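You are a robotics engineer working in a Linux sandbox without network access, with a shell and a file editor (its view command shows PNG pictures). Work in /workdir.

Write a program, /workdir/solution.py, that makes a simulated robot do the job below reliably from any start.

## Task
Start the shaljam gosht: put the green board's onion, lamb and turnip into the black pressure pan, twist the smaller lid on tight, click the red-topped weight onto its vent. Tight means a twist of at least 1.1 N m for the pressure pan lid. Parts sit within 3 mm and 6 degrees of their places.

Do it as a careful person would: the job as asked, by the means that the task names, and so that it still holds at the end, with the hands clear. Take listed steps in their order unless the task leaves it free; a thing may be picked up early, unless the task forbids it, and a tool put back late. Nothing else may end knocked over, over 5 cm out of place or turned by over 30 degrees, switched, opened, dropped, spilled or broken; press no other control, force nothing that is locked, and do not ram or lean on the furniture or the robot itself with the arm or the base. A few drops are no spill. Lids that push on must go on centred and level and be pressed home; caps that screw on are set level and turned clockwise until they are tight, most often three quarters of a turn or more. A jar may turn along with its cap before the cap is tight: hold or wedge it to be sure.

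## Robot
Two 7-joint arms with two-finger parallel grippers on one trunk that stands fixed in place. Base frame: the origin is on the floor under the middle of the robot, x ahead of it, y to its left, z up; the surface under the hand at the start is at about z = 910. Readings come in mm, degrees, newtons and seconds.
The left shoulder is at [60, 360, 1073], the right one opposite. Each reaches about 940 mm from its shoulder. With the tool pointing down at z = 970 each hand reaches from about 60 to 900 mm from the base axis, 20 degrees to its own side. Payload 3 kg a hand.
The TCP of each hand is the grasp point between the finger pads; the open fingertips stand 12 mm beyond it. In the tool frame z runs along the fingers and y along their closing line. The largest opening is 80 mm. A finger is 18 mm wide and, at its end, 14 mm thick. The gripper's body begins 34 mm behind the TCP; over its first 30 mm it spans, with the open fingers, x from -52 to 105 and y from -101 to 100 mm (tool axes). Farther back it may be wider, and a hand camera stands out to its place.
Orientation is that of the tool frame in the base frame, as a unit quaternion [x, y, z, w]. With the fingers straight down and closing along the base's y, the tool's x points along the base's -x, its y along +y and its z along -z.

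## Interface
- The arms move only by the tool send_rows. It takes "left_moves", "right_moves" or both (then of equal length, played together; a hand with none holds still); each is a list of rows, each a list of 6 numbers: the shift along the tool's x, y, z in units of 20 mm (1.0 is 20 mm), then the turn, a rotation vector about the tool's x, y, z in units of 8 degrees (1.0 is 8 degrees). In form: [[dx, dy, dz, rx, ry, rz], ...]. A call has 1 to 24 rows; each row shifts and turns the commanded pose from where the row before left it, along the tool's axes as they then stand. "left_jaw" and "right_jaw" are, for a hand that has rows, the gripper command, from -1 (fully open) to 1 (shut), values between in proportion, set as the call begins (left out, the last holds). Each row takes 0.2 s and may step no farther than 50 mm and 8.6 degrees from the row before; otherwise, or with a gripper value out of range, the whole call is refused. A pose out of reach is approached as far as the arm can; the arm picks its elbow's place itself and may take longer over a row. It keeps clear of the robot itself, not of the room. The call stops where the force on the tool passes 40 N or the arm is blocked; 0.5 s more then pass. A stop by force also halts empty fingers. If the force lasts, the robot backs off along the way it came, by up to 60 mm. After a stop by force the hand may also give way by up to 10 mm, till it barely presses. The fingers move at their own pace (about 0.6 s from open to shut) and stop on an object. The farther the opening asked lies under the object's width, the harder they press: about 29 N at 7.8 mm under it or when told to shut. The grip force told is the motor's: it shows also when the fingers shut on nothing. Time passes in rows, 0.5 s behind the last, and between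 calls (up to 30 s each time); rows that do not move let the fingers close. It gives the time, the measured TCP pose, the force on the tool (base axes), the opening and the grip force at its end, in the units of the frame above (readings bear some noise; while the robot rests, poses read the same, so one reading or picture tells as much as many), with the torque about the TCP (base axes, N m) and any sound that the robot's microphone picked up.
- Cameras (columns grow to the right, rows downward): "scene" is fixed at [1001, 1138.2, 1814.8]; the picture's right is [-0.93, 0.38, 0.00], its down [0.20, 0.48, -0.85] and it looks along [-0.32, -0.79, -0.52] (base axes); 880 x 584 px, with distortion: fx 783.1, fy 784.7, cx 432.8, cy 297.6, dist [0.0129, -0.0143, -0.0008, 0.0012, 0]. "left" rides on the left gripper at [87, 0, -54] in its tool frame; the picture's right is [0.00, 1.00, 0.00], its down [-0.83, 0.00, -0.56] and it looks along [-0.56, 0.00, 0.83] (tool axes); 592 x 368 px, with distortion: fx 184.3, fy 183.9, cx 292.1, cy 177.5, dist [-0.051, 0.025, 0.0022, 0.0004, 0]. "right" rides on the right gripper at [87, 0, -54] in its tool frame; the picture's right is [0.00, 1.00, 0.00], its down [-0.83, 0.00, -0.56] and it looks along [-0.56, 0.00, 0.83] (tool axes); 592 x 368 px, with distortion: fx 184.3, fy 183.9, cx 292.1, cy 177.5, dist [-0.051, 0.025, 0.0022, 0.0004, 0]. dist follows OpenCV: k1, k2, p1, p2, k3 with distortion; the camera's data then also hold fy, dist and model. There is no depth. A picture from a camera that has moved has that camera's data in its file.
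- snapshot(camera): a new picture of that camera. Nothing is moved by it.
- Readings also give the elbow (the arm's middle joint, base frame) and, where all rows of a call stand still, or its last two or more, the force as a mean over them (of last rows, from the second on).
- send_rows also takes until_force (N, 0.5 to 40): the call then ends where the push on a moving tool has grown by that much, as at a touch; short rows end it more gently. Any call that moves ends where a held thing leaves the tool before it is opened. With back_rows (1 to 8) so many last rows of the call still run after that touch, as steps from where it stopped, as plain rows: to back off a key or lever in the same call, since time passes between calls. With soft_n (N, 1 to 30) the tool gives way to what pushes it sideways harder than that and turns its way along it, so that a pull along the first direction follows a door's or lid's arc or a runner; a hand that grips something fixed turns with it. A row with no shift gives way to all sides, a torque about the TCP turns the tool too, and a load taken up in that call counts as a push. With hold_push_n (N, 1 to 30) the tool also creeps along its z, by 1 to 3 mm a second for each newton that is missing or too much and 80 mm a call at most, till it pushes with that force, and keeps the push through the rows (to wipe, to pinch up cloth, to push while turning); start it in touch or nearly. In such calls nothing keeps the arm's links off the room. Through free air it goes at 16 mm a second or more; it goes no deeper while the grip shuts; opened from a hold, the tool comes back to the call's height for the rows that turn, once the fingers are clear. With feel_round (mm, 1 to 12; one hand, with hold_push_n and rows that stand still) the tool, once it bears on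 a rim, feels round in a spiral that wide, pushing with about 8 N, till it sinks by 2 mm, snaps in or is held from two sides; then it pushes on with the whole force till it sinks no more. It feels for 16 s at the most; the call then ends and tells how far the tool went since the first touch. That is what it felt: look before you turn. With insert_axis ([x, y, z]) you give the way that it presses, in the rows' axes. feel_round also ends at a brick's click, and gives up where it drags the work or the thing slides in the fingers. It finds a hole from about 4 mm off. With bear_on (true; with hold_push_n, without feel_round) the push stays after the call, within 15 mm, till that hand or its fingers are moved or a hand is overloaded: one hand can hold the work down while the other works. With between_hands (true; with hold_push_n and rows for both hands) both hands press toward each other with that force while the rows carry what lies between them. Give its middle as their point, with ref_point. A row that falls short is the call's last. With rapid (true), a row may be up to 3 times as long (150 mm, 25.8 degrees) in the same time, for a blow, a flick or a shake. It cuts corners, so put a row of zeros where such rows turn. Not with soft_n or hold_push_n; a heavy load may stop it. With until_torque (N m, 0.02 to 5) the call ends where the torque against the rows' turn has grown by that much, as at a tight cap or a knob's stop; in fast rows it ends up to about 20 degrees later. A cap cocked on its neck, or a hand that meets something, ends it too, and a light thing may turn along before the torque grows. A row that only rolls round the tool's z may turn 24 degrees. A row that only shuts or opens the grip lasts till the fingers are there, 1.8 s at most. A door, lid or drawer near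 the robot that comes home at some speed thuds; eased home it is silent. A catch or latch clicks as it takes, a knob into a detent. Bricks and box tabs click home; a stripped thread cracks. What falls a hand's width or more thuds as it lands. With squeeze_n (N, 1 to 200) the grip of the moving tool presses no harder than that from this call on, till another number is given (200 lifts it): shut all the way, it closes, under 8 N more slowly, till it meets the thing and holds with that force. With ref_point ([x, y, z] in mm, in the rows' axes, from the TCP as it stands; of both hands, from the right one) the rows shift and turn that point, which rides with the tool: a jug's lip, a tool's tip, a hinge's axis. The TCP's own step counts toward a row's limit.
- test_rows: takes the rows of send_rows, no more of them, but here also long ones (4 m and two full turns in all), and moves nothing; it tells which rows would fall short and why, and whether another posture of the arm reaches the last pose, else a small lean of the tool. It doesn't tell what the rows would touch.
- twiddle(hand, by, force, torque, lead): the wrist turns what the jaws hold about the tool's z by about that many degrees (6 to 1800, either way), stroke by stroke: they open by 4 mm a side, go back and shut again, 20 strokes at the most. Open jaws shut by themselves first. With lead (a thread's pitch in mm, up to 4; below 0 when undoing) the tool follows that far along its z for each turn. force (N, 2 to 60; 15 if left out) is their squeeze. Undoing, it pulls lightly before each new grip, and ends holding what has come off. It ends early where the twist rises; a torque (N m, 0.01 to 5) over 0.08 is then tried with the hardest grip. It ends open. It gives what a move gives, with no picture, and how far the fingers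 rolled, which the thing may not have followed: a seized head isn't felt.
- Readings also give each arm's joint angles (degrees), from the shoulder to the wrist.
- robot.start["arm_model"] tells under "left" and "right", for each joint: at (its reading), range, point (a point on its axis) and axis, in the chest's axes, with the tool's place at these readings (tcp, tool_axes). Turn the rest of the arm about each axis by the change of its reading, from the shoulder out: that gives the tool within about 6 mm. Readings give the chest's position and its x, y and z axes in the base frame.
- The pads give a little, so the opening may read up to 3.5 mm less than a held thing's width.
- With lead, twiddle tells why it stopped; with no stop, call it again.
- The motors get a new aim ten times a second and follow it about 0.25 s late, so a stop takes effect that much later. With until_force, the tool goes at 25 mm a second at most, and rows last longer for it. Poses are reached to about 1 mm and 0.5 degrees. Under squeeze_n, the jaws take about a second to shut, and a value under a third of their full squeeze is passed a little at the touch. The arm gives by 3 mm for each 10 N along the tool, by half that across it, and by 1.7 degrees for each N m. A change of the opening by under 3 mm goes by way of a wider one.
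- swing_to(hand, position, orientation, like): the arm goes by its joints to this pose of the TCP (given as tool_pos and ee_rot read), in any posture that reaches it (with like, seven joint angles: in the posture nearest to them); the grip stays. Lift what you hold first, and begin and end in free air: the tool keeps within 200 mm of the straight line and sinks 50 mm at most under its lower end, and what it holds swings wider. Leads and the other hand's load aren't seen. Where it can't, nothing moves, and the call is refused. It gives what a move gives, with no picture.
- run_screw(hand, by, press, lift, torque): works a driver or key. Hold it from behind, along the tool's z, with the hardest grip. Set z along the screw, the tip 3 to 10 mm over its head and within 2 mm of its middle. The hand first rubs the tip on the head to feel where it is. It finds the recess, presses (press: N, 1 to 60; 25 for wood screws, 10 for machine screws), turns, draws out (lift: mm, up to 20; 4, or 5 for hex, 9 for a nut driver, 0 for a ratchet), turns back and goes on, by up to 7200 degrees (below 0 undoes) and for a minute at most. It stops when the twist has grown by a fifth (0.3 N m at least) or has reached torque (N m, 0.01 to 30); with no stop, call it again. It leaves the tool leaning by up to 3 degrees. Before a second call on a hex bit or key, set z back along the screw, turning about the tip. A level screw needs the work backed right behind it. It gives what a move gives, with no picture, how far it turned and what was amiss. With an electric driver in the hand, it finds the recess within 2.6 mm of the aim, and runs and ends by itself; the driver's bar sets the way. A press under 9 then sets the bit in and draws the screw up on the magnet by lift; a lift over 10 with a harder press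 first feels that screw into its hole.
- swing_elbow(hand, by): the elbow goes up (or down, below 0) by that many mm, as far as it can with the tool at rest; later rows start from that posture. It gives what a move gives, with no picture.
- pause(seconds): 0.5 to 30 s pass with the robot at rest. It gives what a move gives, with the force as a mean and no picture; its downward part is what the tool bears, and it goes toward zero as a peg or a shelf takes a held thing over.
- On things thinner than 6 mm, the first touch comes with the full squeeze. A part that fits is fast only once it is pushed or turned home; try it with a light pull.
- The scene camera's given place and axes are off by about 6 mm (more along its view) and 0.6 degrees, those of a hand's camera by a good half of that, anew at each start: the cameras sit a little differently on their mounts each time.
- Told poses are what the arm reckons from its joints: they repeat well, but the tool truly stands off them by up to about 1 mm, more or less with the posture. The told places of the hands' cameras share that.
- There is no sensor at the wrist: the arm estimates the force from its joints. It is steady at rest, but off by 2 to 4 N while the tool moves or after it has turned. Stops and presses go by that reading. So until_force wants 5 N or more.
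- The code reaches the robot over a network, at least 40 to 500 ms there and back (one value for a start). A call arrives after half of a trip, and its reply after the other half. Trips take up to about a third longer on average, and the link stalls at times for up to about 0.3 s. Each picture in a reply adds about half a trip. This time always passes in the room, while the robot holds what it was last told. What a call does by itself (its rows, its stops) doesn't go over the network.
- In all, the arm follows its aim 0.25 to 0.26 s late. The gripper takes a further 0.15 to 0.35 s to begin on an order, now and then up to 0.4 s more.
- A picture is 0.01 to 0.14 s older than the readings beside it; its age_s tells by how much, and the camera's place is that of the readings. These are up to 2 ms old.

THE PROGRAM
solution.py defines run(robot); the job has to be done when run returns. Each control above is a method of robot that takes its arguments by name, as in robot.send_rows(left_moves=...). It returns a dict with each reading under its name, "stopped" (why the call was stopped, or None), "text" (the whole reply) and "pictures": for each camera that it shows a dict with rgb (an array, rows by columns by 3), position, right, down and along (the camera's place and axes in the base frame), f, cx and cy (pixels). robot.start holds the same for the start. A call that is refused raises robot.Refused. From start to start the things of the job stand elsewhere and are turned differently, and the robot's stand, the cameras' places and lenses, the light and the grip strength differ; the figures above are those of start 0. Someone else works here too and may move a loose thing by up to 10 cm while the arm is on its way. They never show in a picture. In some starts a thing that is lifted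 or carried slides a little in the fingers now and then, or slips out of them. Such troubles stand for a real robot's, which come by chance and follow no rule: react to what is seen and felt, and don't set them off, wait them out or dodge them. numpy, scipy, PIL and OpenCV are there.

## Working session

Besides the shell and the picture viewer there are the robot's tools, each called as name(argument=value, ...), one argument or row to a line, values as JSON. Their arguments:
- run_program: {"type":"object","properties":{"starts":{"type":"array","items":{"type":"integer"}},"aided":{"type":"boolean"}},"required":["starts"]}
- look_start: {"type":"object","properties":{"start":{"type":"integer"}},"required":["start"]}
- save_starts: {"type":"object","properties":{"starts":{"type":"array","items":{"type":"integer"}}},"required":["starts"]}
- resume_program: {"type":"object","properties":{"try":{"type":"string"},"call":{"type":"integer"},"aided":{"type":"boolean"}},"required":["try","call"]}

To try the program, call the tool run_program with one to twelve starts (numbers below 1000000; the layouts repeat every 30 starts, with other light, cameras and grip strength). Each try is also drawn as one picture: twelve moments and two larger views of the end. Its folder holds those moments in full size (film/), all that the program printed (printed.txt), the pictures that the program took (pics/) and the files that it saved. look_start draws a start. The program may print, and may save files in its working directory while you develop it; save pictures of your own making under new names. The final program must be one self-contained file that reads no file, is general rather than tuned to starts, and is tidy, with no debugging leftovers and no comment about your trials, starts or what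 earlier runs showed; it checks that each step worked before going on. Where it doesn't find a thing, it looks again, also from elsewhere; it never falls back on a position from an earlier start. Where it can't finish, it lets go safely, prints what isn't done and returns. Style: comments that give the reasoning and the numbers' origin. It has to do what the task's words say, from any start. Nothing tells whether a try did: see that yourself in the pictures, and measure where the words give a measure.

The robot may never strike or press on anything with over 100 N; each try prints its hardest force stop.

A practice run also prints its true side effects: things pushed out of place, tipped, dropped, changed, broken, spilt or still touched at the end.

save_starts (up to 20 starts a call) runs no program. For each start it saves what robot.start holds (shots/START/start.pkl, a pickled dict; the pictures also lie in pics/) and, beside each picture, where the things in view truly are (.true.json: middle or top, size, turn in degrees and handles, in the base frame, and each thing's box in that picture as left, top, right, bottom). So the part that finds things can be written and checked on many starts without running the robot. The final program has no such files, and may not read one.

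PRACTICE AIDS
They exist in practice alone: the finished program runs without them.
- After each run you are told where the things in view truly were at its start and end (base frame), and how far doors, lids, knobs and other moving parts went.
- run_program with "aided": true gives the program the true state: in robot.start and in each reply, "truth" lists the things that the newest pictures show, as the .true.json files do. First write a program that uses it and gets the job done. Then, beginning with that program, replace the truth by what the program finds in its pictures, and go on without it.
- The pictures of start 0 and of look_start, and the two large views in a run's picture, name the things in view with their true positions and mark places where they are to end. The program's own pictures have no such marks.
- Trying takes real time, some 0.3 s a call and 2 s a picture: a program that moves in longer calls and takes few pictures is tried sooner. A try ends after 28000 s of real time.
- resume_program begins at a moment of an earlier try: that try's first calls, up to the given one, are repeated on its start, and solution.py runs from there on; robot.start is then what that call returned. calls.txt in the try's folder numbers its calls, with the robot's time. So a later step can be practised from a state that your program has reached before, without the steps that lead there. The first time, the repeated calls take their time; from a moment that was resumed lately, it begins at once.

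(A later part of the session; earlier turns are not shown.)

```bash
cd /workdir && sed -n 1,520p solution.py
```

```text
"""Start the shaljam gosht: fill the pressure pan, twist its lid tight, click the weight on.

The left hand moves the food and then steadies the pan; the right hand works the lid and the
weight. Everything is found with the two hand cameras. Lengths are in mm and angles in degrees,
in the base frame. Sizes of things were measured on the things themselves.
"""
import contextlib
import itertools
from dataclasses import dataclass, replace

import cv2
import numpy as np
from scipy import ndimage
from scipy.optimize import differential_evolution, least_squares
from scipy.spatial.transform import Rotation

COUNTER = 910.0
WORKSPACE = ((200, -700), (1060, 600))  # the counter as far as the arms reach, and a lid's radius

BOARD_TOP, BOARD_SIZE = COUNTER + 9, (200, 280)
PAN_TOP, PAN_RADIUS = COUNTER + 95, 93.0        # over the lugs on its rim
EAR_TOP, EAR_REACH, EAR_WIDTH = COUNTER + 72, 122.0, 52.0   # the pan's two side handles
LID_RADIUS = 99.0
LID_EDGE, LID_DOME, LID_TOP = 12.0, 25.0, 54.0  # heights over the lid's lower edge
LID_GRIP = 44.0                         # TCP height at which the fingertips just clear the dome
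LID_SEAT = PAN_TOP - 11                 # the lid's lower edge when it is on the pan
BAR_LENGTH, BAR_WIDTH = 80.0, 21.0      # the lid's black grip
VENT_OFFSET = 55.0                      # square to the bar; a brass plug lies opposite
VENT_SEAT = LID_SEAT + 27               # the weight's underside when it is home
WEIGHT_WIDTH, WEIGHT_HEIGHT = 25.0, 33.0

CAMERA = np.array([87.0, 0.0, -54.0])   # in the tool frame
BURNT_OUT = 1.8                         # a brightness that floor (1.0) and food (1.3) stay under
GENTLE, FIRM = 14.0, 200.0              # squeezes in N: raw lamb is soft; 200 lifts the limit
EMPTY = 12.0                            # jaws this close hold nothing: all things are over 20 wide
TIGHT = 1.1                             # N m, as the task asks


@dataclass
class Ring:
    """A level circular edge; its sign is +1 if the picture gets brighter outward."""
    z: float
    radius: float
    sign: int = -1
    blurred: tuple = ()     # (radius, sign) of the edges that show from afar, if they are others


PAN_RIM = Ring(PAN_TOP, 88.5, 1, ((86.0, 1), (PAN_RADIUS, -1)))     # a thin bright line
LID_ON_COUNTER = Ring(COUNTER + LID_EDGE, LID_RADIUS)
LID_ON_PAN = Ring(LID_SEAT + LID_EDGE, LID_RADIUS)
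WEIGHT_FOOT = Ring(COUNTER + WEIGHT_HEIGHT, 12.0, -1, ((12.0, -1), (4.0, 1)))   # if upside down
# The bowl and the larger lid, each with its top, are only to be kept clear of.
BYSTANDERS = ((Ring(COUNTER + 68, 74.0), COUNTER + 68),
              (Ring(COUNTER + LID_EDGE, 117.0), COUNTER + 40))


class Mishap(Exception):
    """One attempt went wrong; the step may be tried again after a fresh look."""


class Failed(Exception):
    """A step cannot be finished."""


def unit(angle):
    angle = np.radians(angle)
    return np.stack([np.cos(angle), np.sin(angle)], -1)


def bearing(vector):
    return float(np.degrees(np.arctan2(vector[1], vector[0])))


def wrap(angle, period=360):
    return (angle + period / 2) % period - period / 2


def length(vectors):
    return np.linalg.norm(vectors, axis=-1)


def at_height(xy, z):
    xy = np.asarray(xy, float)[..., :2]
    return np.concatenate([xy, np.full(xy.shape[:-1] + (1,), z)], -1)


def corners(xs, ys, zs):
    return np.array(list(itertools.product(xs, ys, zs)), float)


def grid(low, high, step):
    """Places on a map whose rows run along x and whose columns run along y."""
    axes = [np.arange(a, b + step / 2, step) for a, b in zip(low, high)]
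    return np.stack(np.meshgrid(*axes, indexing="ij"), -1)


def grid_about(centre, half, step):
    return grid(centre[:2] - half, centre[:2] + half, step)


def blur(image, sigma):
    return cv2.GaussianBlur(image, (0, 0), sigma)


def vertex(before, peak, after):
    """Where a parabola through three samples peaks, in samples from the middle one."""
    return (before - after) / np.minimum(2 * (before - 2 * peak + after), -1e-9)


@dataclass
class Block:
    """An upright rounded box on the counter; with no half sizes it is a cylinder."""
    centre: np.ndarray
    top: float
    radius: float = 0.0
    half: tuple = (0.0, 0.0)
    yaw: float = 0.0
    wall: float = np.inf    # thickness, if it is hollow
    foot: float = -np.inf   # its underside, if it overhangs

    def gap(self, points):
        """Level distance from the block's side, below zero inside."""
        axes = unit([self.yaw, self.yaw + 90])
        out = np.abs((points[..., :2] - self.centre) @ axes.T) - self.half
        return length(np.maximum(out, 0)) + np.minimum(out.max(-1), 0) - self.radius

    def clearance(self, points):
        """The space under an overhang does not count as free: the hand comes from above."""
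        gap = self.gap(points)
        return np.max([gap, -gap - self.wall, points[..., 2] - self.top], 0)


# ---------------------------------------------------------------- seeing

class View:
    """A hand camera's picture, with colours scaled so that the gripper's grey reads 1."""

    def __init__(self, picture, grey, mount):
        self.picture = picture
        self.rgb = (picture["rgb"] / grey).astype(np.float32)
        self.light = self.rgb.mean(2)
        # The offset keeps the grain in dark parts from counting as contrast.
        self.log = np.log(self.light + 0.13)
        # A bright camera clips turnip to plain white, so clipped pixels are marked as burnt out.
        self.rgb[picture["rgb"][..., 1] > 240] *= BURNT_OUT * grey[1] / 210
        self.matrix = np.array([[picture["f"], 0, picture["cx"]],
                                [0, picture.get("fy", picture["f"]), picture["cy"]], [0, 0, 1.0]])
        self.dist = np.array(picture.get("dist", np.zeros(5)), float)
        self.remount(mount)

    def remount(self, mount):
        """Correct the told place by a shift and a small turn, both in the camera's axes."""
        axes = np.array([self.picture[k] for k in ("right", "down", "along")], float)
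        self.position = np.array(self.picture["position"], float) + mount[:3] @ axes
        self.axes = Rotation.from_rotvec(mount[3:], degrees=True).as_matrix() @ axes

    def project(self, points):
        local = (np.asarray(points, float) - self.position) @ self.axes.T
        x, y = (np.clip(local[..., i] / np.maximum(local[..., 2], 1), -3, 3) for i in (0, 1))
        k1, k2, p1, p2, k3 = self.dist
        r2 = x * x + y * y
        gain = 1 + r2 * (k1 + r2 * (k2 + r2 * k3))
        bent = np.stack([x * gain + 2 * p1 * x * y + p2 * (r2 + 2 * x * x),
                         y * gain + 2 * p2 * x * y + p1 * (r2 + 2 * y * y)], -1)
        return bent * np.diag(self.matrix)[:2] + self.matrix[:2, 2]

    def rays(self, pixels):
        flat = cv2.undistortPointsIter(np.array(pixels, float).reshape(-1, 1, 2), self.matrix,
                                       self.dist, None, None, (3, 50, 1e-6)).reshape(-1, 2)
        return at_height(flat, 1.0) @ self.axes

    def on_plane(self, pixels, z):
        rays = self.rays(pixels)
        return self.position[:2] + rays[:, :2] * (z - self.position[2]) / rays[:, 2:]

    def sample(self, image, points):
        """The image's values at a 2-D array of points, and which of the points are in view."""
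        u, v = np.moveaxis(self.project(points).astype(np.float32), -1, 0)
        # The fingertips begin 0.3 focal lengths under the optical axis.
        last_row = self.matrix[1, 2] + 0.26 * self.matrix[1, 1]
        seen = (u > 1) & (u < image.shape[1] - 2) & (v > 1) & (v < last_row)
        return cv2.remap(image, u, v, cv2.INTER_LINEAR, borderMode=cv2.BORDER_REPLICATE), seen

    def colours(self, places, z):
        return self.sample(self.rgb, at_height(places, z))

    def hidden(self, places, z, block):
        """Which places at height z lie behind the block: their sight line passes through it."""
        slope = (self.position[:2] - places) / (self.position[2] - z)
        return np.any([block.gap(places + slope * (height - z)) < 3
                       for height in np.linspace(max(z, block.foot), block.top, 4)], 0)


# Colour classes go by ratios, which shade leaves alone. Green over red is about 1.6 on the board,
# 1.0 on onion and turnip, 0.5 on lamb and 0.35 on the weight's cap; the counter reads about 0.25.

def is_green(rgb):
    r, g, b = np.moveaxis(rgb, -1, 0)
    return (g > 1.3 * r) & (g > 1.25 * b) & (g > 0.3)


def creaminess(rgb):
    """Excess green, which the light's tint leaves alone: 0.04 on floor and steel, 0.18 on food."""
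    return 2 - (rgb[..., 0] + rgb[..., 2]) / (rgb[..., 1] + 1e-6)


def is_pale(rgb):
    r, g, b = np.moveaxis(rgb, -1, 0)
    creamy = (creaminess(rgb) > 0.1) | (g > BURNT_OUT)
    return creamy & (r > 0.42) & (g > 0.85 * r) & (g < 1.25 * r)


def is_red(rgb):
    """The last test leaves out the cupboard's wood, which is yellower."""
    r, g, b = np.moveaxis(rgb, -1, 0)
    return (r > 0.25) & (g < 0.72 * r) & (b < 0.75 * r) & (g - b < 0.25 * (r - g))


def match_speckle(first, second, places, reach):
    """Pairs of map places at which two maps of the counter show the same 29-cell patch."""
    (a, usable_a), (b, usable_b) = first, second
    half, step = 14, places[1, 0, 0] - places[0, 0, 0]
    wide = half + reach
    usable = cv2.erode((usable_a & usable_b).astype(np.uint8), np.ones((2 * half + 1,) * 2))
    pairs = []
    for i, j in itertools.product(*(range(wide, n - wide, 10) for n in a.shape)):
        patch = a[i - half:i + half + 1, j - half:j + half + 1]
        if not usable[i, j] or np.abs(patch).max() > 0.25:  # strong edges belong to things
            continue
        fit = cv2.matchTemplate(b[i - wide:i + wide + 1, j - wide:j + wide + 1], patch,
                                cv2.TM_CCOEFF_NORMED)
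        m, n = np.unravel_index(fit.argmax(), fit.shape)
        if fit[m, n] > 0.5 and 0 < min(m, n) and max(m, n) < 2 * reach:
            shift = np.array([m + vertex(*fit[m - 1:m + 2, n]), n + vertex(*fit[m, n - 1:n + 2])])
            pairs.append((places[i, j], places[i, j] + (shift - reach) * step))
    return np.array(pairs)


def calibrate(views, places):
    """The camera's mounting error: the one that makes the counter's speckle agree in all views."""
    mount = np.zeros(6)
    for reach in (16, 4):  # map cells to search: first the whole error, then what is left of it
        maps = []
        for view in views:
            log, seen = view.sample(view.log, at_height(places, COUNTER))
            rgb = blur(view.colours(places, COUNTER)[0], 2)
            steep = length(places - view.position[:2]) < 1.25 * (view.position[2] - COUNTER)
            stone = (rgb.max(2) < 0.6) & ~is_green(rgb)
            maps.append((blur(log, 1) - blur(log, 4), seen & steep & stone))
        matches = []
        for (a, map_a), (b, map_b) in itertools.combinations(zip(views, maps), 2):
            pairs = match_speckle(map_a, map_b, places, reach)
            if len(pairs):
                points = at_height(pairs, COUNTER)
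                matches.append((a, a.project(points[:, 0]), b, b.project(points[:, 1])))
        if sum(len(match[1]) for match in matches) < 40:
            return None

        def misfit(trial):
            for view in views:
                view.remount(trial)
            gaps = [(a.on_plane(in_a, COUNTER) - b.on_plane(in_b, COUNTER)).ravel()
                    for a, in_a, b, in_b in matches]
            return np.concatenate(gaps + [trial / [10, 10, 10, 1, 1, 1]])

        mount = least_squares(misfit, mount, loss="soft_l1", f_scale=0.5).x
        mount = least_squares(misfit, mount, loss="cauchy", f_scale=0.4).x
        misfit(mount)
    return mount


def find_ring(views, ring, region=WORKSPACE):
    """The middle of the best match for the ring, and its score from 0 to 1.

    Only the gradient's direction counts, so that one glaring arc cannot outvote a whole ring.
    """
    step = 2.5
    places = grid(*region, step)
    offsets = grid_about(np.zeros(2), 130, step)
    radii = length(offsets) + 1e-9
    kernel = sum(sign * np.exp(-((radii - radius) / step) ** 2)
                 for radius, sign in ring.blurred or [(ring.radius, ring.sign)])
    kernel = (kernel / np.abs(kernel).sum()).astype(np.float32)
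    votes, weight = 0, 0
    for view in views:
        log, seen = view.sample(view.log, at_height(places, ring.z))
        slope = np.stack(np.gradient(blur(log, 1)), -1)
        slope *= (seen / (length(slope) + 0.03))[..., None]
        votes += sum(cv2.filter2D(slope[..., i], -1, kernel * offsets[..., i] / radii,
                                  borderType=cv2.BORDER_CONSTANT) for i in (0, 1))
        weight += cv2.filter2D(seen.astype(np.float32), -1, np.abs(kernel))
    score = votes / np.maximum(weight, min(len(views), 1.5))
    return places[np.unravel_index(score.argmax(), score.shape)], float(score.max())


def trace_edge(view, points, normals, reach):
    """How far along each normal the picture brightens most, and whether that is a clear edge."""
    step = 0.4
    offsets = np.arange(-reach, reach + step / 2, step)
    light, seen = view.sample(view.light, points[:, None] + normals[:, None] * offsets[:, None])
    slope = ndimage.gaussian_filter1d(light, 1.5, axis=1, order=1)
    best = slope[:, 1:-1].argmax(1) + 1
    before, peak, after = (slope[np.arange(len(best)), best + i] for i in (-1, 0, 1))
    clear = seen.all(1) & (peak > 0.008) & (peak >= np.maximum(before, after))
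    return offsets[best] + step * np.clip(vertex(before, peak, after), -1, 1), clear


def fit_ring(view, ring, centre):
    """Refine a ring's middle; also returns its radius's error and the share of it that showed."""
    spokes, radius = unit(np.arange(0, 360, 2)), ring.radius
    for reach in (7, 3):
        shift, clear = trace_edge(view, at_height(centre + radius * spokes, ring.z),
                                  at_height(ring.sign * spokes, 0), reach)
        if clear.sum() < 30:
            return centre, np.inf, 0.0
        edge = (centre + (radius + ring.sign * shift)[:, None] * spokes)[clear]
        fit = least_squares(lambda p: length(edge - p[:2]) - p[2], [*centre, radius],
                            loss="cauchy", f_scale=reach / 7)
        centre, radius = fit.x[:2], fit.x[2]
    return centre, abs(radius - ring.radius), (np.abs(fit.fun) < 1).sum() / len(spokes)


def ring_is_at(view, ring, place):
    """Whether a near, slanting view, which shows only part of a ring, still shows it in place."""
    centre, error, share = fit_ring(view, ring, place)
    return share > 0.2 and length(centre - place) < 7 and error < 5


def find_board(views):
    """The green rectangle of the board's size, or None."""
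    step = 2.0
    places = grid(*WORKSPACE, step)
    green, looks = 0, 0
    for view in views:
        rgb, seen = view.colours(places, BOARD_TOP)
        green, looks = green + (is_green(rgb) & seen), looks + seen
    labels, count = ndimage.label(ndimage.binary_opening(green > 0.5 * looks, np.ones((4, 4))))
    if not count:
        return None
    cells = places[labels == np.bincount(labels.ravel())[1:].argmax() + 1]
    centre, size, yaw = cv2.minAreaRect(cells.astype(np.float32))
    if np.abs(np.sort(size) - BOARD_SIZE).max() > 40:
        return None
    return Block(np.array(centre), BOARD_TOP, half=(size[0] / 2, size[1] / 2), yaw=yaw)


def find_ears(views, pan):
    """Bearing of the pan's left ear: where the outline of two ears fits the edges best."""
    side = np.linspace(PAN_RADIUS + 4, EAR_REACH - 4, 10)
    end = np.linspace(-20, 20, 10)
    outline = np.concatenate([np.c_[side, np.full(10, s * EAR_WIDTH / 2)] for s in (1, -1)]
                             + [np.c_[np.full(10, EAR_REACH), end]])
    normals = np.repeat([[0, 1], [0, -1], [1, 0]], 10, axis=0)
    angles = np.arange(0, 360, 0.5)
    axes = np.stack([unit(angles), unit(angles + 90)], 1)
    score = 0
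    for view in views:
        (inside, seen), (outside, _) = (
            view.sample(view.log, at_height(pan + (outline + s * normals) @ axes, EAR_TOP - 3))
            for s in (-1.5, 1.5))
        seen &= ~view.hidden(pan + outline @ axes, EAR_TOP, Block(pan, PAN_TOP, PAN_RADIUS + 2))
        contrast = (np.clip(outside - inside, -0.1, 0.1) * seen).reshape(-1, 3, 10)
        score += np.abs(contrast.mean(2)).sum(1)
    score = ndimage.gaussian_filter1d(score.reshape(2, -1).sum(0), 2, mode="wrap")
    return angles[score.argmax()]


def find_vent_bearing(view, centre, base):
    """Bearing of the vent from the lid's middle, seen from straight above; None if no bar shows."""
    angles = np.arange(0, 180, 2.0)
    along = np.r_[-34:-18:3, 19:35:3]
    spine = centre + unit(angles)[:, None] * along[:, None]
    darkness = view.sample(view.log, at_height(spine, base + LID_TOP))[0].mean(1)
    if np.median(darkness) - darkness.min() < 0.25:
        return None
    bar = angles[ndimage.gaussian_filter1d(darkness, 5, mode="wrap").argmin()]

    # The bar's two long edges give its direction to a fraction of a degree.
    along = np.tile(np.linspace(-32, 32, 33), 2)
    side = np.repeat([1.0, -1.0], 33)
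    for reach in (6, 3):
        normals = side[:, None] * unit(bar + 90)
        edges = centre + along[:, None] * unit(bar) + normals * BAR_WIDTH / 2
        shift, clear = trace_edge(view, at_height(edges, base + LID_TOP - 3),
                                  at_height(normals, 0), reach)
        if clear.sum() < 25:
            return None
        fit = least_squares(lambda p: (p[0] * along + p[1] + side * (p[2] - shift))[clear],
                            np.zeros(3), loss="soft_l1", f_scale=0.3)
        bar += np.degrees(fit.x[0])

    # The steel vent hardly shows on the steel lid, but the brass plug opposite it does.
    def brass(angle):
        patch = grid_about(centre + VENT_OFFSET * unit(angle), 10, 1)
        rgb = view.colours(patch, base + LID_DOME)[0]
        yellow = blur((rgb[..., 1] - rgb[..., 2]) / (rgb[..., 1] + rgb[..., 2] + 0.1), 1.5)
        return yellow[6:-6, 6:-6].max() - np.median(yellow)

    plug = max((bar + 90, bar - 90), key=brass)
    return wrap(plug + 180) if brass(plug) > 0.08 else None


def find_leaning_lid(views, low, high):
    """Grip point and angles (yaw, pitch, roll) of a lid that lies askew between two corners.

    A model of the bright disc with its dark bar is fitted to all views; a poor fit gives None.
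    """
    spokes, along = unit(np.arange(0, 360, 10)), np.linspace(-34, 34, 12)
    across = along[::2] / 5
    bar = np.concatenate([corners(along, (-7, 7), (0,)), corners((-36, 36), across, (0,))])
    beside = np.concatenate([corners(along, (-17, 17), (0,)), corners((-46, 46), across, (0,))])
    model = np.concatenate([at_height(95 * spokes, LID_EDGE), at_height(103 * spokes, LID_EDGE),
                            at_height(beside, LID_TOP - 4), at_height(bar, LID_TOP - 4),
                            at_height(70 * spokes, LID_DOME)]) - [0, 0, LID_GRIP]

    def misfit(trials):
        turns = Rotation.from_euler("ZYX", trials[3:].T, degrees=True).as_matrix()
        points = trials[:3].T[:, None] + model @ turns.transpose(0, 2, 1)
        fit = 0
        for view in views:
            log, seen = view.sample(view.log, points)
            rim, outside, steel, black, dome = np.split(np.where(seen, log, np.nan), 5, axis=1)
            contrasts = np.clip([rim - outside, steel - black, dome + 0.7], -0.4, 0.4)
            fit += np.nan_to_num(contrasts).mean((0, 2)) / 0.4
        return -fit / len(views)

    bounds = [*zip(low, high), (COUNTER + 40, PAN_TOP + 60), (-30, 210), (-45, 45), (-45, 45)]
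    best = differential_evolution(misfit, bounds, strategy="randtobest1bin", popsize=80, seed=1,
                                  maxiter=200, polish=False, vectorized=True, updating="deferred")
    return best.x if best.fun < -0.65 else None


@dataclass(eq=False)
class Lump:
    """A small pale or red thing on the counter."""
    cells: np.ndarray   # the places that it covers
    area: float
    rgb: np.ndarray

    @property
    def centre(self):
        return self.cells.mean(0)

    @property
    def red(self):
        return bool(is_red(self.rgb))

    @property
    def is_food(self):
        """A piece covers 550 mm2 or more, of which half may be lost in shade.

        The green of onion and turnip reads about 1; a well-lit patch of counter stays under 0.5.
        """
        creamy = self.rgb[1] > (0.65 if creaminess(self.rgb) > 0.085 else BURNT_OUT)
        return 270 < self.area < 3000 and (self.red or creamy)

    @property
    def whiteness(self):
        return self.rgb[2] / self.rgb[1]

    @property
    def block(self):
        return Block(self.centre, BOARD_TOP + 28, 19)  # half the diagonal of a 27 mm cube

    def matches(self, rgb):
        return is_red(rgb) if self.red else is_pale(rgb)

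    def shows_in(self, view):
        rgb = view.colours(grid_about(self.centre, 5, 1), COUNTER + 24)[0]
        return self.matches(rgb).mean() > 0.5

    def width(self, angle):
        return np.ptp(self.cells @ unit(angle))

    def split(self):
        """Two pieces that touch make one lump, which is longer than a piece's 43 mm diagonal."""
        offsets = self.cells - self.centre
        along = offsets @ np.linalg.svd(offsets, full_matrices=False)[2][0]
        if np.ptp(along) < 50:
            return [self]
        return [Lump(self.cells[half], self.area / 2, self.rgb) for half in (along < 0, along >= 0)]


def find_lumps(views, tall, has_colour):
    """Things of one colour, by carving: a place is filled only if nearly every view shows it so.

    That removes the lamps' glare, which wanders from view to view, and whatever lies below the
    counter. 19 mm over the counter the cut passes through pieces both on and off the board.
    """
    step, z = 2.0, COUNTER + 19
    places = grid(*WORKSPACE, step)
    looks, filled, colours = 0, 0, []
    for view in views:
        rgb, seen = view.colours(places, z)
        seen &= length(places - view.position[:2]) < 1.3 * (view.position[2] - z)
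        for block in tall:
            seen &= ~view.hidden(places, z, block)
        mask = ndimage.binary_closing(has_colour(blur(rgb, 0.7)), iterations=2)
        looks, filled = looks + seen, filled + (ndimage.binary_dilation(mask) & seen)
        colours.append((view.colours(places, z + 8)[0], seen))
    solid = ndimage.binary_opening((looks >= 2) & (filled >= 0.8 * looks), np.ones((4, 4)))
    labels, count = ndimage.label(solid)
    lumps = []
    for label in range(1, count + 1):
        cells = labels == label
        core = ndimage.binary_erosion(cells)
        rgb = np.median(np.concatenate([top[seen & core] for top, seen in colours]), 0)
        lumps.append(Lump(places[cells], cells.sum() * step ** 2, rgb))
    return lumps


def choose_cap(lumps):
    """The lump that is the weight's cap, or None. It is smaller than lamb and a purer red.

    Its area times its green over red is about 130 mm2; that of lamb is 250 and more.
    """
    def bulk(lump):
        return lump.area * lump.rgb[1] / lump.rgb[0]

    caps = [lump for lump in lumps if lump.red and lump.area > 90 and bulk(lump) < 280]
```

```bash
cd /workdir && sed -n 520,960p solution.py
```

```text
    caps = [lump for lump in lumps if lump.red and lump.area > 90 and bulk(lump) < 280]
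    return min(caps, key=bulk, default=None)


def outline(view, lump):
    """The lump as a close view from straight above shows it, or None if it is not there."""
    step = 0.8
    places = grid_about(lump.centre, 44, step)
    rgb = blur(view.colours(places, COUNTER + 28)[0], 0.8)
    mask = ndimage.binary_fill_holes(ndimage.binary_closing(lump.matches(rgb), iterations=3))
    # Glare or floor that adjoins the thing is cut off where the carved shape ends.
    carved = length(places[:, :, None] - lump.cells[::2]).min(2) < 3
    for allowed in (mask, mask & carved):
        labels, _ = ndimage.label(ndimage.binary_opening(allowed, iterations=5))
        votes = np.bincount(labels[carved], minlength=2)[1:]
        if votes.max() * step ** 2 < 0.3 * lump.area:
            return None
        cells = places[labels == votes.argmax() + 1]
        area = len(cells) * step ** 2
        if area < 1200 and area > 0.95 * cv2.contourArea(cv2.convexHull(cells.astype(np.float32))):
            break
    return Lump(cells, area, lump.rgb)


# ---------------------------------------------------------------- moving

DOWN = Rotation.from_euler("y", 180, degrees=True)


@dataclass
class Pose:
    """A TCP pose. With all angles 0 the fingers point down, the camera on the robot's side.

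    The pitch turns the tool about the jaws' closing line: at 34 the camera looks straight down,
    and below 0 the hand leans over toward its camera's side. The yaw is not wrapped, so that the
    wrist goes the way round that its joint allows.
    """
    position: np.ndarray
    yaw: float
    pitch: float = 0.0
    roll: float = 0.0

    @property
    def z(self):
        return self.position[2]

    @property
    def angles(self):
        return np.array([self.yaw, self.pitch, self.roll])

    @property
    def rotation(self):
        return Rotation.from_euler("ZYX", self.angles, degrees=True) * DOWN

    def at(self, z):
        return replace(self, position=at_height(self.position, z))

    def shifted(self, shift):
        return replace(self, position=self.position + shift)

    def raised(self, by):
        return self.at(self.z + by)

    def backed(self, by):
        return self.shifted(self.rotation.apply([0, 0, -by]))

    def toward(self, other, share):
        return Pose(self.position + share * (other.position - self.position),
                    *(self.angles + share * (other.angles - self.angles)))

    def clearance(self, shape, blocks):
        points = self.position + self.rotation.apply(shape)
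        return min(block.clearance(points).min() for block in blocks)


# The hand's outline in the tool frame: palm, its wider back, the box on its front, the camera.
BODY = np.concatenate([corners((-20, 20), np.linspace(-104, 104, 35), (-36, -53, -70)),
                       corners((-31, 31), np.linspace(-104, 104, 9), (-105,)),
                       corners((-52,), (-16, 0, 16), (-51, -70, -88)),
                       corners((78, 111), (-14, 14), (-66,)), corners((98,), (-14, 14), (-50,))])


def fingers(opening):
    """Fingertips and the knuckles, which stand 27 mm out from the pads, in the tool frame."""
    half = opening / 2
    one = np.concatenate([corners((-9, 0, 9), (half, half + 7, half + 14), (12,)),
                          corners((-11, 11), (half + 27,), (-22,))])
    return np.concatenate([one, one * [1, -1, 1]])


# The whole hand, opened as far as it is to let a small thing go.
HAND = np.concatenate([BODY, fingers(44), fingers(44) + [0, 0, -12]])


class Link:
    """The robot's controls, its newest readings and the sounds that it has heard."""

    def __init__(self, robot):
        self.robot, self.readings, self.sounds = robot, robot.start, ""

    def call(self, control, **arguments):
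        try:
            reply = getattr(self.robot, control)(**arguments)
        except self.robot.Refused as refusal:
            raise Mishap(f"{control} was refused: {refusal}") from refusal
        if "left_tool_pos" in reply:
            self.readings = reply
        self.sounds += str(reply.get("heard") or "")
        return reply


class Arm:
    STILL = [0.0] * 6
    # A stop by force takes effect 0.25 s late and the arm gives 0.3 mm per newton. At 10 mm a row
    # a hand that comes down on something unforeseen thus stays under 85 N.
    DESCENT = 10.0

    def __init__(self, link, side, clear):
        self.link, self.side = link, side
        self.clear = clear      # the TCP height at which the hand and its load pass over all things
        start = link.robot.start
        self.shoulder = np.add(start["chest position"], start["arm_model"][side]["point"][0])
        self.yaw = 0.0
        self.shut = False
        self.origin = None      # where the load was taken from
        self.mount = None       # the camera's mounting error, once it is known
        # The palm fills the picture's last rows and serves as a grey card.
        palm = start["pictures"][side]["rgb"][-6:, 250:340]
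        self.grey = np.median(palm.reshape(-1, 3), 0)

    def reading(self, name):
        return np.array(self.link.readings[f"{self.side}_{name}"], float)

    @property
    def opening(self):
        return float(self.reading("opening"))

    @property
    def pose(self):
        turn = Rotation.from_quat(self.reading("ee_rot")) * DOWN.inv()
        yaw, pitch, roll = turn.as_euler("ZYX", degrees=True)
        return Pose(self.reading("tool_pos"), self.yaw + wrap(yaw - self.yaw), pitch, roll)

    def yaw_range(self, place):
        """The yaws that the last joint (-209 to 119, mirrored on the left) allows, less 15."""
        heading = bearing(place[:2] - self.shoulder[:2])
        return heading + np.array([-194, 104] if self.side == "left" else [-104, 194])

    def strain(self, pose):
        """How far the wrist would lie outside the shell round the shoulder that it easily reaches.

        The wrist lies 207 mm behind the TCP and 88 mm to the side; the elbow's range keeps it
        between 213 and 719 mm from the shoulder.
        """
        axis = pose.rotation.apply([0, 0, 1])
        arm = pose.position - 207 * axis - self.shoulder
        span = np.hypot(length(np.cross(arm, axis)) - 88, arm @ axis)
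        least, most = self.yaw_range(self.shoulder + arm)
        return max(0, span - 695, 225 - span, least - pose.yaw, pose.yaw - most)

    def rows(self, poses, step, descent=DESCENT, swing=7.5):
        """Rows that lead through the poses, by at most step mm and swing degrees each.

        They are shorter down among the things, and one stands still at each pose so that the
        arm, which follows late, does not cut the corner.
        """
        rows, start, last = [], self.pose, self.pose
        for goal in poses:
            stride = step
            if min(start.z, goal.z) < self.clear - 3:
                stride = min(step, descent if goal.z < start.z else 2.5 * descent)
            turn = np.abs(goal.angles - start.angles)
            count = 1 + int(max(length(goal.position - start.position) / stride,
                                (length(turn[:2]) + turn[2]) / swing))
            for i in range(1, count + 1):
                pose = start.toward(goal, i / count)
                shift = last.rotation.inv().apply(pose.position - last.position)
                twist = (last.rotation.inv() * pose.rotation).as_rotvec(degrees=True)
                rows.append(np.r_[shift / 20, twist / 8].tolist())
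                last = pose
            rows.append(self.STILL)
            start = goal
        return rows

    def send(self, rows, opening=None, **options):
        """Play rows; returns why they were stopped, or None."""
        if opening is not None:
            options[f"{self.side}_jaw"] = float(np.clip(1 - opening / 40, -1, 1))
            self.shut = opening == 0
        for first in range(0, len(rows), 24):
            options[f"{self.side}_moves"] = rows[first:first + 24]
            wrist = self.reading("joint angles")[6]
            reply = self.link.call("send_rows", **options)
            # The last joint's travel tells which way round the hand went.
            rolled = self.reading("joint angles")[6] - wrist
            self.yaw += rolled if self.side == "left" else -rolled
            self.yaw = self.pose.yaw
            if reply["stopped"]:
                return reply["stopped"]
        return None

    def move(self, *poses, opening=None, step=45.0, within=10.0):
        """Go through free air."""
        stopped = self.send(self.rows(poses, step), opening)
        if stopped:
            raise Mishap(stopped)
        if length(self.pose.position - poses[-1].position) > within:
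            raise Mishap(f"the {self.side} hand fell short of its aim")

    def travel(self, goal, **options):
        """Go to the pose by way of the clear height."""
        over = [pose.at(self.clear) for pose in (self.pose, goal) if pose.z < self.clear - 3]
        self.move(*over, goal, **options)

    def park(self):
        self.travel(Pose(at_height(self.shoulder[:2] * [1, 1.15] + [400, 0], COUNTER + 300), 0.0))

    def settle(self, pose):
        """Take out the millimetre or two that a long move leaves."""
        for _ in range(3):
            if length(self.pose.position - pose.position) > 0.6:
                self.move(pose)

    def touch(self, pose, force, step=5.0):
        """Go slowly toward the pose until something pushes back; tells whether it did."""
        return self.send(self.rows([pose], step), until_force=force) is not None

    def press(self, force, **options):
        """Push straight down with this force, however the hand leans."""
        down = self.pose.rotation.inv().apply([0, 0, -1]).tolist()
        self.send([self.STILL] * 6, hold_push_n=force, insert_axis=down, **options)

    def reaches(self, *poses):
        rows = {f"{self.side}_moves": self.rows(poses, 150, 150, 30)}
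        return "every row is in reach" in self.link.call("test_rows", **rows)["text"]

    def grip(self, squeeze):
        self.send([self.STILL], 0, squeeze_n=squeeze)

    def check_load(self, name):
        if self.opening < EMPTY:
            raise Mishap(f"{name} is not in the jaws")

    def release(self, play=12.0):
        self.origin = None
        if self.shut:
            self.send([self.STILL], self.opening + play, squeeze_n=FIRM)

    def put_back(self):
        """Set the load, if there is one, down where it was taken from."""
        if self.origin and self.opening > EMPTY:
            self.travel(self.origin.raised(35), step=25)
            self.touch(self.origin, 8)

    def snapshot(self):
        picture = self.link.call("snapshot", camera=self.side)["pictures"][self.side]
        return View(picture, self.grey, np.zeros(6) if self.mount is None else self.mount)

    def look(self, place, z, yaw, pitch=20.0):
        """Take a picture with the camera over the place, at the nearest yaw that is in reach.

        At pitch 20 the part of the picture that the fingers leave free is centred on the place.
        """
        poses = [Pose(at_height(place, z), angle, pitch)
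                 for angle in np.arange(*self.yaw_range(place), 5.0)]
        poses = [pose.shifted(-pose.rotation.apply(CAMERA)) for pose in poses]
        best = min(poses, key=lambda pose: 10 * self.strain(pose) + abs(pose.yaw - yaw))
        # The picture carries the camera's place, so falling a little short does no harm.
        self.travel(best, within=80)
        return self.snapshot()

    def views_over(self, ring, place, yaw):
        """Yield views from straight over a ring, each with its middle. A moved ring is followed."""
        region, lost = (place - 270, place + 270), False
        for number, height in enumerate((235, 210, 270) * 2):
            if lost:    # look from higher up, and from another side each time
                view = self.look(place + 80 * unit(130 * number), ring.z + 350, yaw)
            else:
                view = self.look(place, ring.z + height, yaw)
            centre, error, share = fit_ring(view, ring, find_ring([view], ring, region)[0])
            lost = error > 3 or share < 0.4
            if not lost:
                place = centre
                if length(centre - view.position[:2]) < 20:
                    yield view, centre


def plan_grasps(arm, centre, width, heights, pan, others):
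    """Grasps on a small thing, best first, as (pose, opening).

    width(angle) is the thing's width along a closing line. The narrowest line meets its flat
    faces, so it is preferred; the hand leans only where it would otherwise meet something tall.
    heights lists what the fingertips may come down to, the best first. Costs are in mm of width.
    """
    ground = Block(centre, BOARD_TOP, 500)
    options = []
    for yaw in np.arange(*arm.yaw_range(centre), 4.0):
        across = width(yaw + 90)
        for pitch, tips in itertools.product((0, -12, 12, -24, 24, -34, 45), heights):
            depth = np.dot([12, 9], unit(abs(pitch)))   # of the fingertip's lowest corner
            pose = Pose(at_height(centre, tips + depth), yaw, pitch)
            room = pose.clearance(BODY, pan + others)
            if room < 4 or pose.clearance(BODY, [ground]) < 0 or arm.strain(pose) > 0:
                continue
            cost = (across + 0.12 * abs(pitch) + 2 * heights.index(tips) + 0.008 * abs(yaw)
                    + 0.4 * max(12 - room, 0))
            for play in (18, 10):
                gaps = [pose.clearance(fingers(across + play), blocks) for blocks in (pan, others)]
                # A cube's faces lie 6 mm inside the circle that stands for it; the pan is exact.
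                if gaps[0] > 1.5 and gaps[1] > -6:
                    crowding = 0.15 * (18 - play) + 3 * max(2.5 - min(gaps), 0)
                    options.append((cost + crowding, pose, across + play))
    return [option[1:] for option in sorted(options, key=lambda option: option[0])]


def plan_drop(arm, pan, slot):
    """The lowest pose from which a piece can be let go at the slot without touching the pan.

    The palm is longer than the pan is wide and stops 8 mm over the rim, which leaves the piece a
    fall of about 5 cm. For a far pan the hand leans toward the shoulder and stays a little higher.
    """
    wall, now = [Block(pan, PAN_TOP, PAN_RADIUS, wall=7)], arm.pose.yaw
    for place in (slot, (slot + pan) / 2, pan + 45 * unit(bearing(arm.shoulder[:2] - pan))):
        poses = [Pose(at_height(place, PAN_TOP - depth), yaw, pitch) for depth, yaw, pitch in
                 itertools.product((28, 20, 12, 4), np.arange(*arm.yaw_range(place), 10.0),
                                   (0, -10, 10, -20, 20, 30))]
        poses.sort(key=lambda pose: pose.z + 0.1 * abs(pose.yaw - now) + 0.3 * abs(pose.pitch))
        for pose in poses:
            if not arm.strain(pose.at(arm.clear)) and pose.clearance(HAND, wall) >= 7:
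                return pose
    raise Failed("the pan is out of reach")


# ---------------------------------------------------------------- the job

class Cook:
    def __init__(self, robot):
        self.link = Link(robot)
        # The left hand carries pieces over the open pan, the right one the weight over the bar.
        self.left = Arm(self.link, "left", PAN_TOP + 40)
        self.right = Arm(self.link, "right", LID_SEAT + LID_TOP + 52)
        self.board = self.pan = self.ear = self.lid = self.vent = self.weight = None
        self.rim = PAN_RIM  # the edge by which the pan is known: its own, later the lid's
        self.bystanders, self.pieces = [], []
        self.cramped = []   # pieces that have to wait, since the hand has no room by them
        self.onion_limit = None
        self.surveys = self.wanted = self.delivered = 0
        self.misses = []    # places at which a close look or the jaws found no piece
        self.tried = []     # grasps that have been begun

    # ------------------------------------------------------------ looking round

    def ears(self):
        return Block(self.pan, EAR_TOP, half=(EAR_REACH, EAR_WIDTH / 2), yaw=self.ear,
                     foot=EAR_TOP - 14)

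    def pan_parts(self):
        lid = [Block(self.pan, LID_SEAT + 20, LID_RADIUS)] if self.rim is LID_ON_PAN else []
        return [Block(self.pan, PAN_TOP, PAN_RADIUS), self.ears(), *lid]

    def tall(self):
        return self.pan_parts() + self.bystanders

    def others(self):
        """What stands round the pan; once that is closed, the weight itself is being fetched."""
        lumps = [*self.pieces, *self.cramped, self.weight] if self.rim is PAN_RIM else []
        return [self.board, *self.bystanders] + [lump.block for lump in lumps if lump]

    def overview(self):
        """Find the big things from high up, from further places if one of them is missing."""
        for x, y in ((480, 230), (600, 130), (400, 330)):
            views = [self.left.look(np.array([x, y]), COUNTER + 450, 0, 13),
                     self.right.look(np.array([x, y - 460]), COUNTER + 450, 0, 13)]
            board = find_board(views[:1])
            # Each view is searched by itself: before calibration the two disagree by up to 20 mm.
            (pan, pan_score), (lid, lid_score) = (
                max((find_ring([view], ring) for view in views), key=lambda found: found[1])
                for ring in (PAN_RIM, LID_ON_COUNTER))
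            if board and pan_score > 0.35 and lid_score > 0.5:
                self.board, self.pan, self.lid = board, pan, lid
                return views
        raise Mishap("the board, the pan and the lid were not all found")

    def circle(self, arm, distant, centre, stations, stone):
        """Views from all sides of a place; the first such round also calibrates the camera.

        stations are (x, y, height, yaw, pitch) of the camera and stone is the stretch of counter
        that they share, both from the centre. Later rounds are shifted, so that the glare moves.
        """
        if self.surveys > 1:
            centre = centre + 25 * unit(130 * self.surveys)
        views = [arm.look(centre + [x, y], COUNTER + height, yaw, pitch)
                 for x, y, height, yaw, pitch in stations]
        if arm.mount is None:
            arm.mount = calibrate(views, grid(centre + stone[0], centre + stone[1], 1.25))
        if arm.mount is None:
            raise Mishap(f"the {arm.side} camera could not be calibrated")
        distant.remount(arm.mount)
        return views + [distant]

    def survey(self):
        """Find everything anew."""
        self.surveys += 1
        distant = self.overview()
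        right = self.circle(self.right, distant[1], (self.pan + self.lid) / 2,
                            [(-60, 200, 320, -60, 10), (-170, 40, 290, 0, 0), (20, 0, 210, 0, 20),
                             (0, -200, 260, 90, 0), (110, 30, 290, 175, 0)],
                            ([-180, -330], [130, 300]))
        self.right.park()
        left = self.circle(self.left, distant[0], self.board.centre,
                           [(0, -150, 270, 85, 0), (-150, -30, 270, 0, 0), (-40, -150, 300, 0, 20),
                            (0, 130, 270, -90, 0), (130, -30, 270, -175, 0)],
                           ([-170, -300], [300, 170]))
        views = right + left
        self.board = find_board(left) or self.board
        self.pan = fit_ring(views[0], PAN_RIM, find_ring(views, PAN_RIM)[0])[0]
        self.ear = find_ears(views, self.pan)
        self.bystanders = []
        for ring, top in BYSTANDERS:
            centre, score = find_ring(views, ring)
            if score > 0.42:
                self.bystanders.append(Block(centre, top, ring.radius + 3))
        self.sort_lumps(views)

    def sort_lumps(self, views):
        """Tell the weight from the food, which is on the board or has tumbled off it."""
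        tall = self.tall() + [Block(self.lid, COUNTER + LID_DOME, LID_RADIUS + 8)]
        lumps = [lump for colour in (is_pale, is_red) for lump in find_lumps(views, tall, colour)
                 if self.board.gap(lump.centre) < 150 or length(lump.centre - self.pan) < 320]
        self.weight = choose_cap(lump for lump in lumps if self.board.gap(lump.centre) > 0)
        self.pieces = [lump for lump in lumps
                       if lump is not self.weight and lump.is_food and self.missed(lump) < 2]
        self.cramped = []

    def missed(self, lump):
        return sum(length(lump.centre - place) < 8 for place in self.misses)

    def find_pan(self, arm):
        for view, self.pan in arm.views_over(self.rim, self.pan, arm.yaw):
            self.ear = find_ears([view], self.pan)
            return
```

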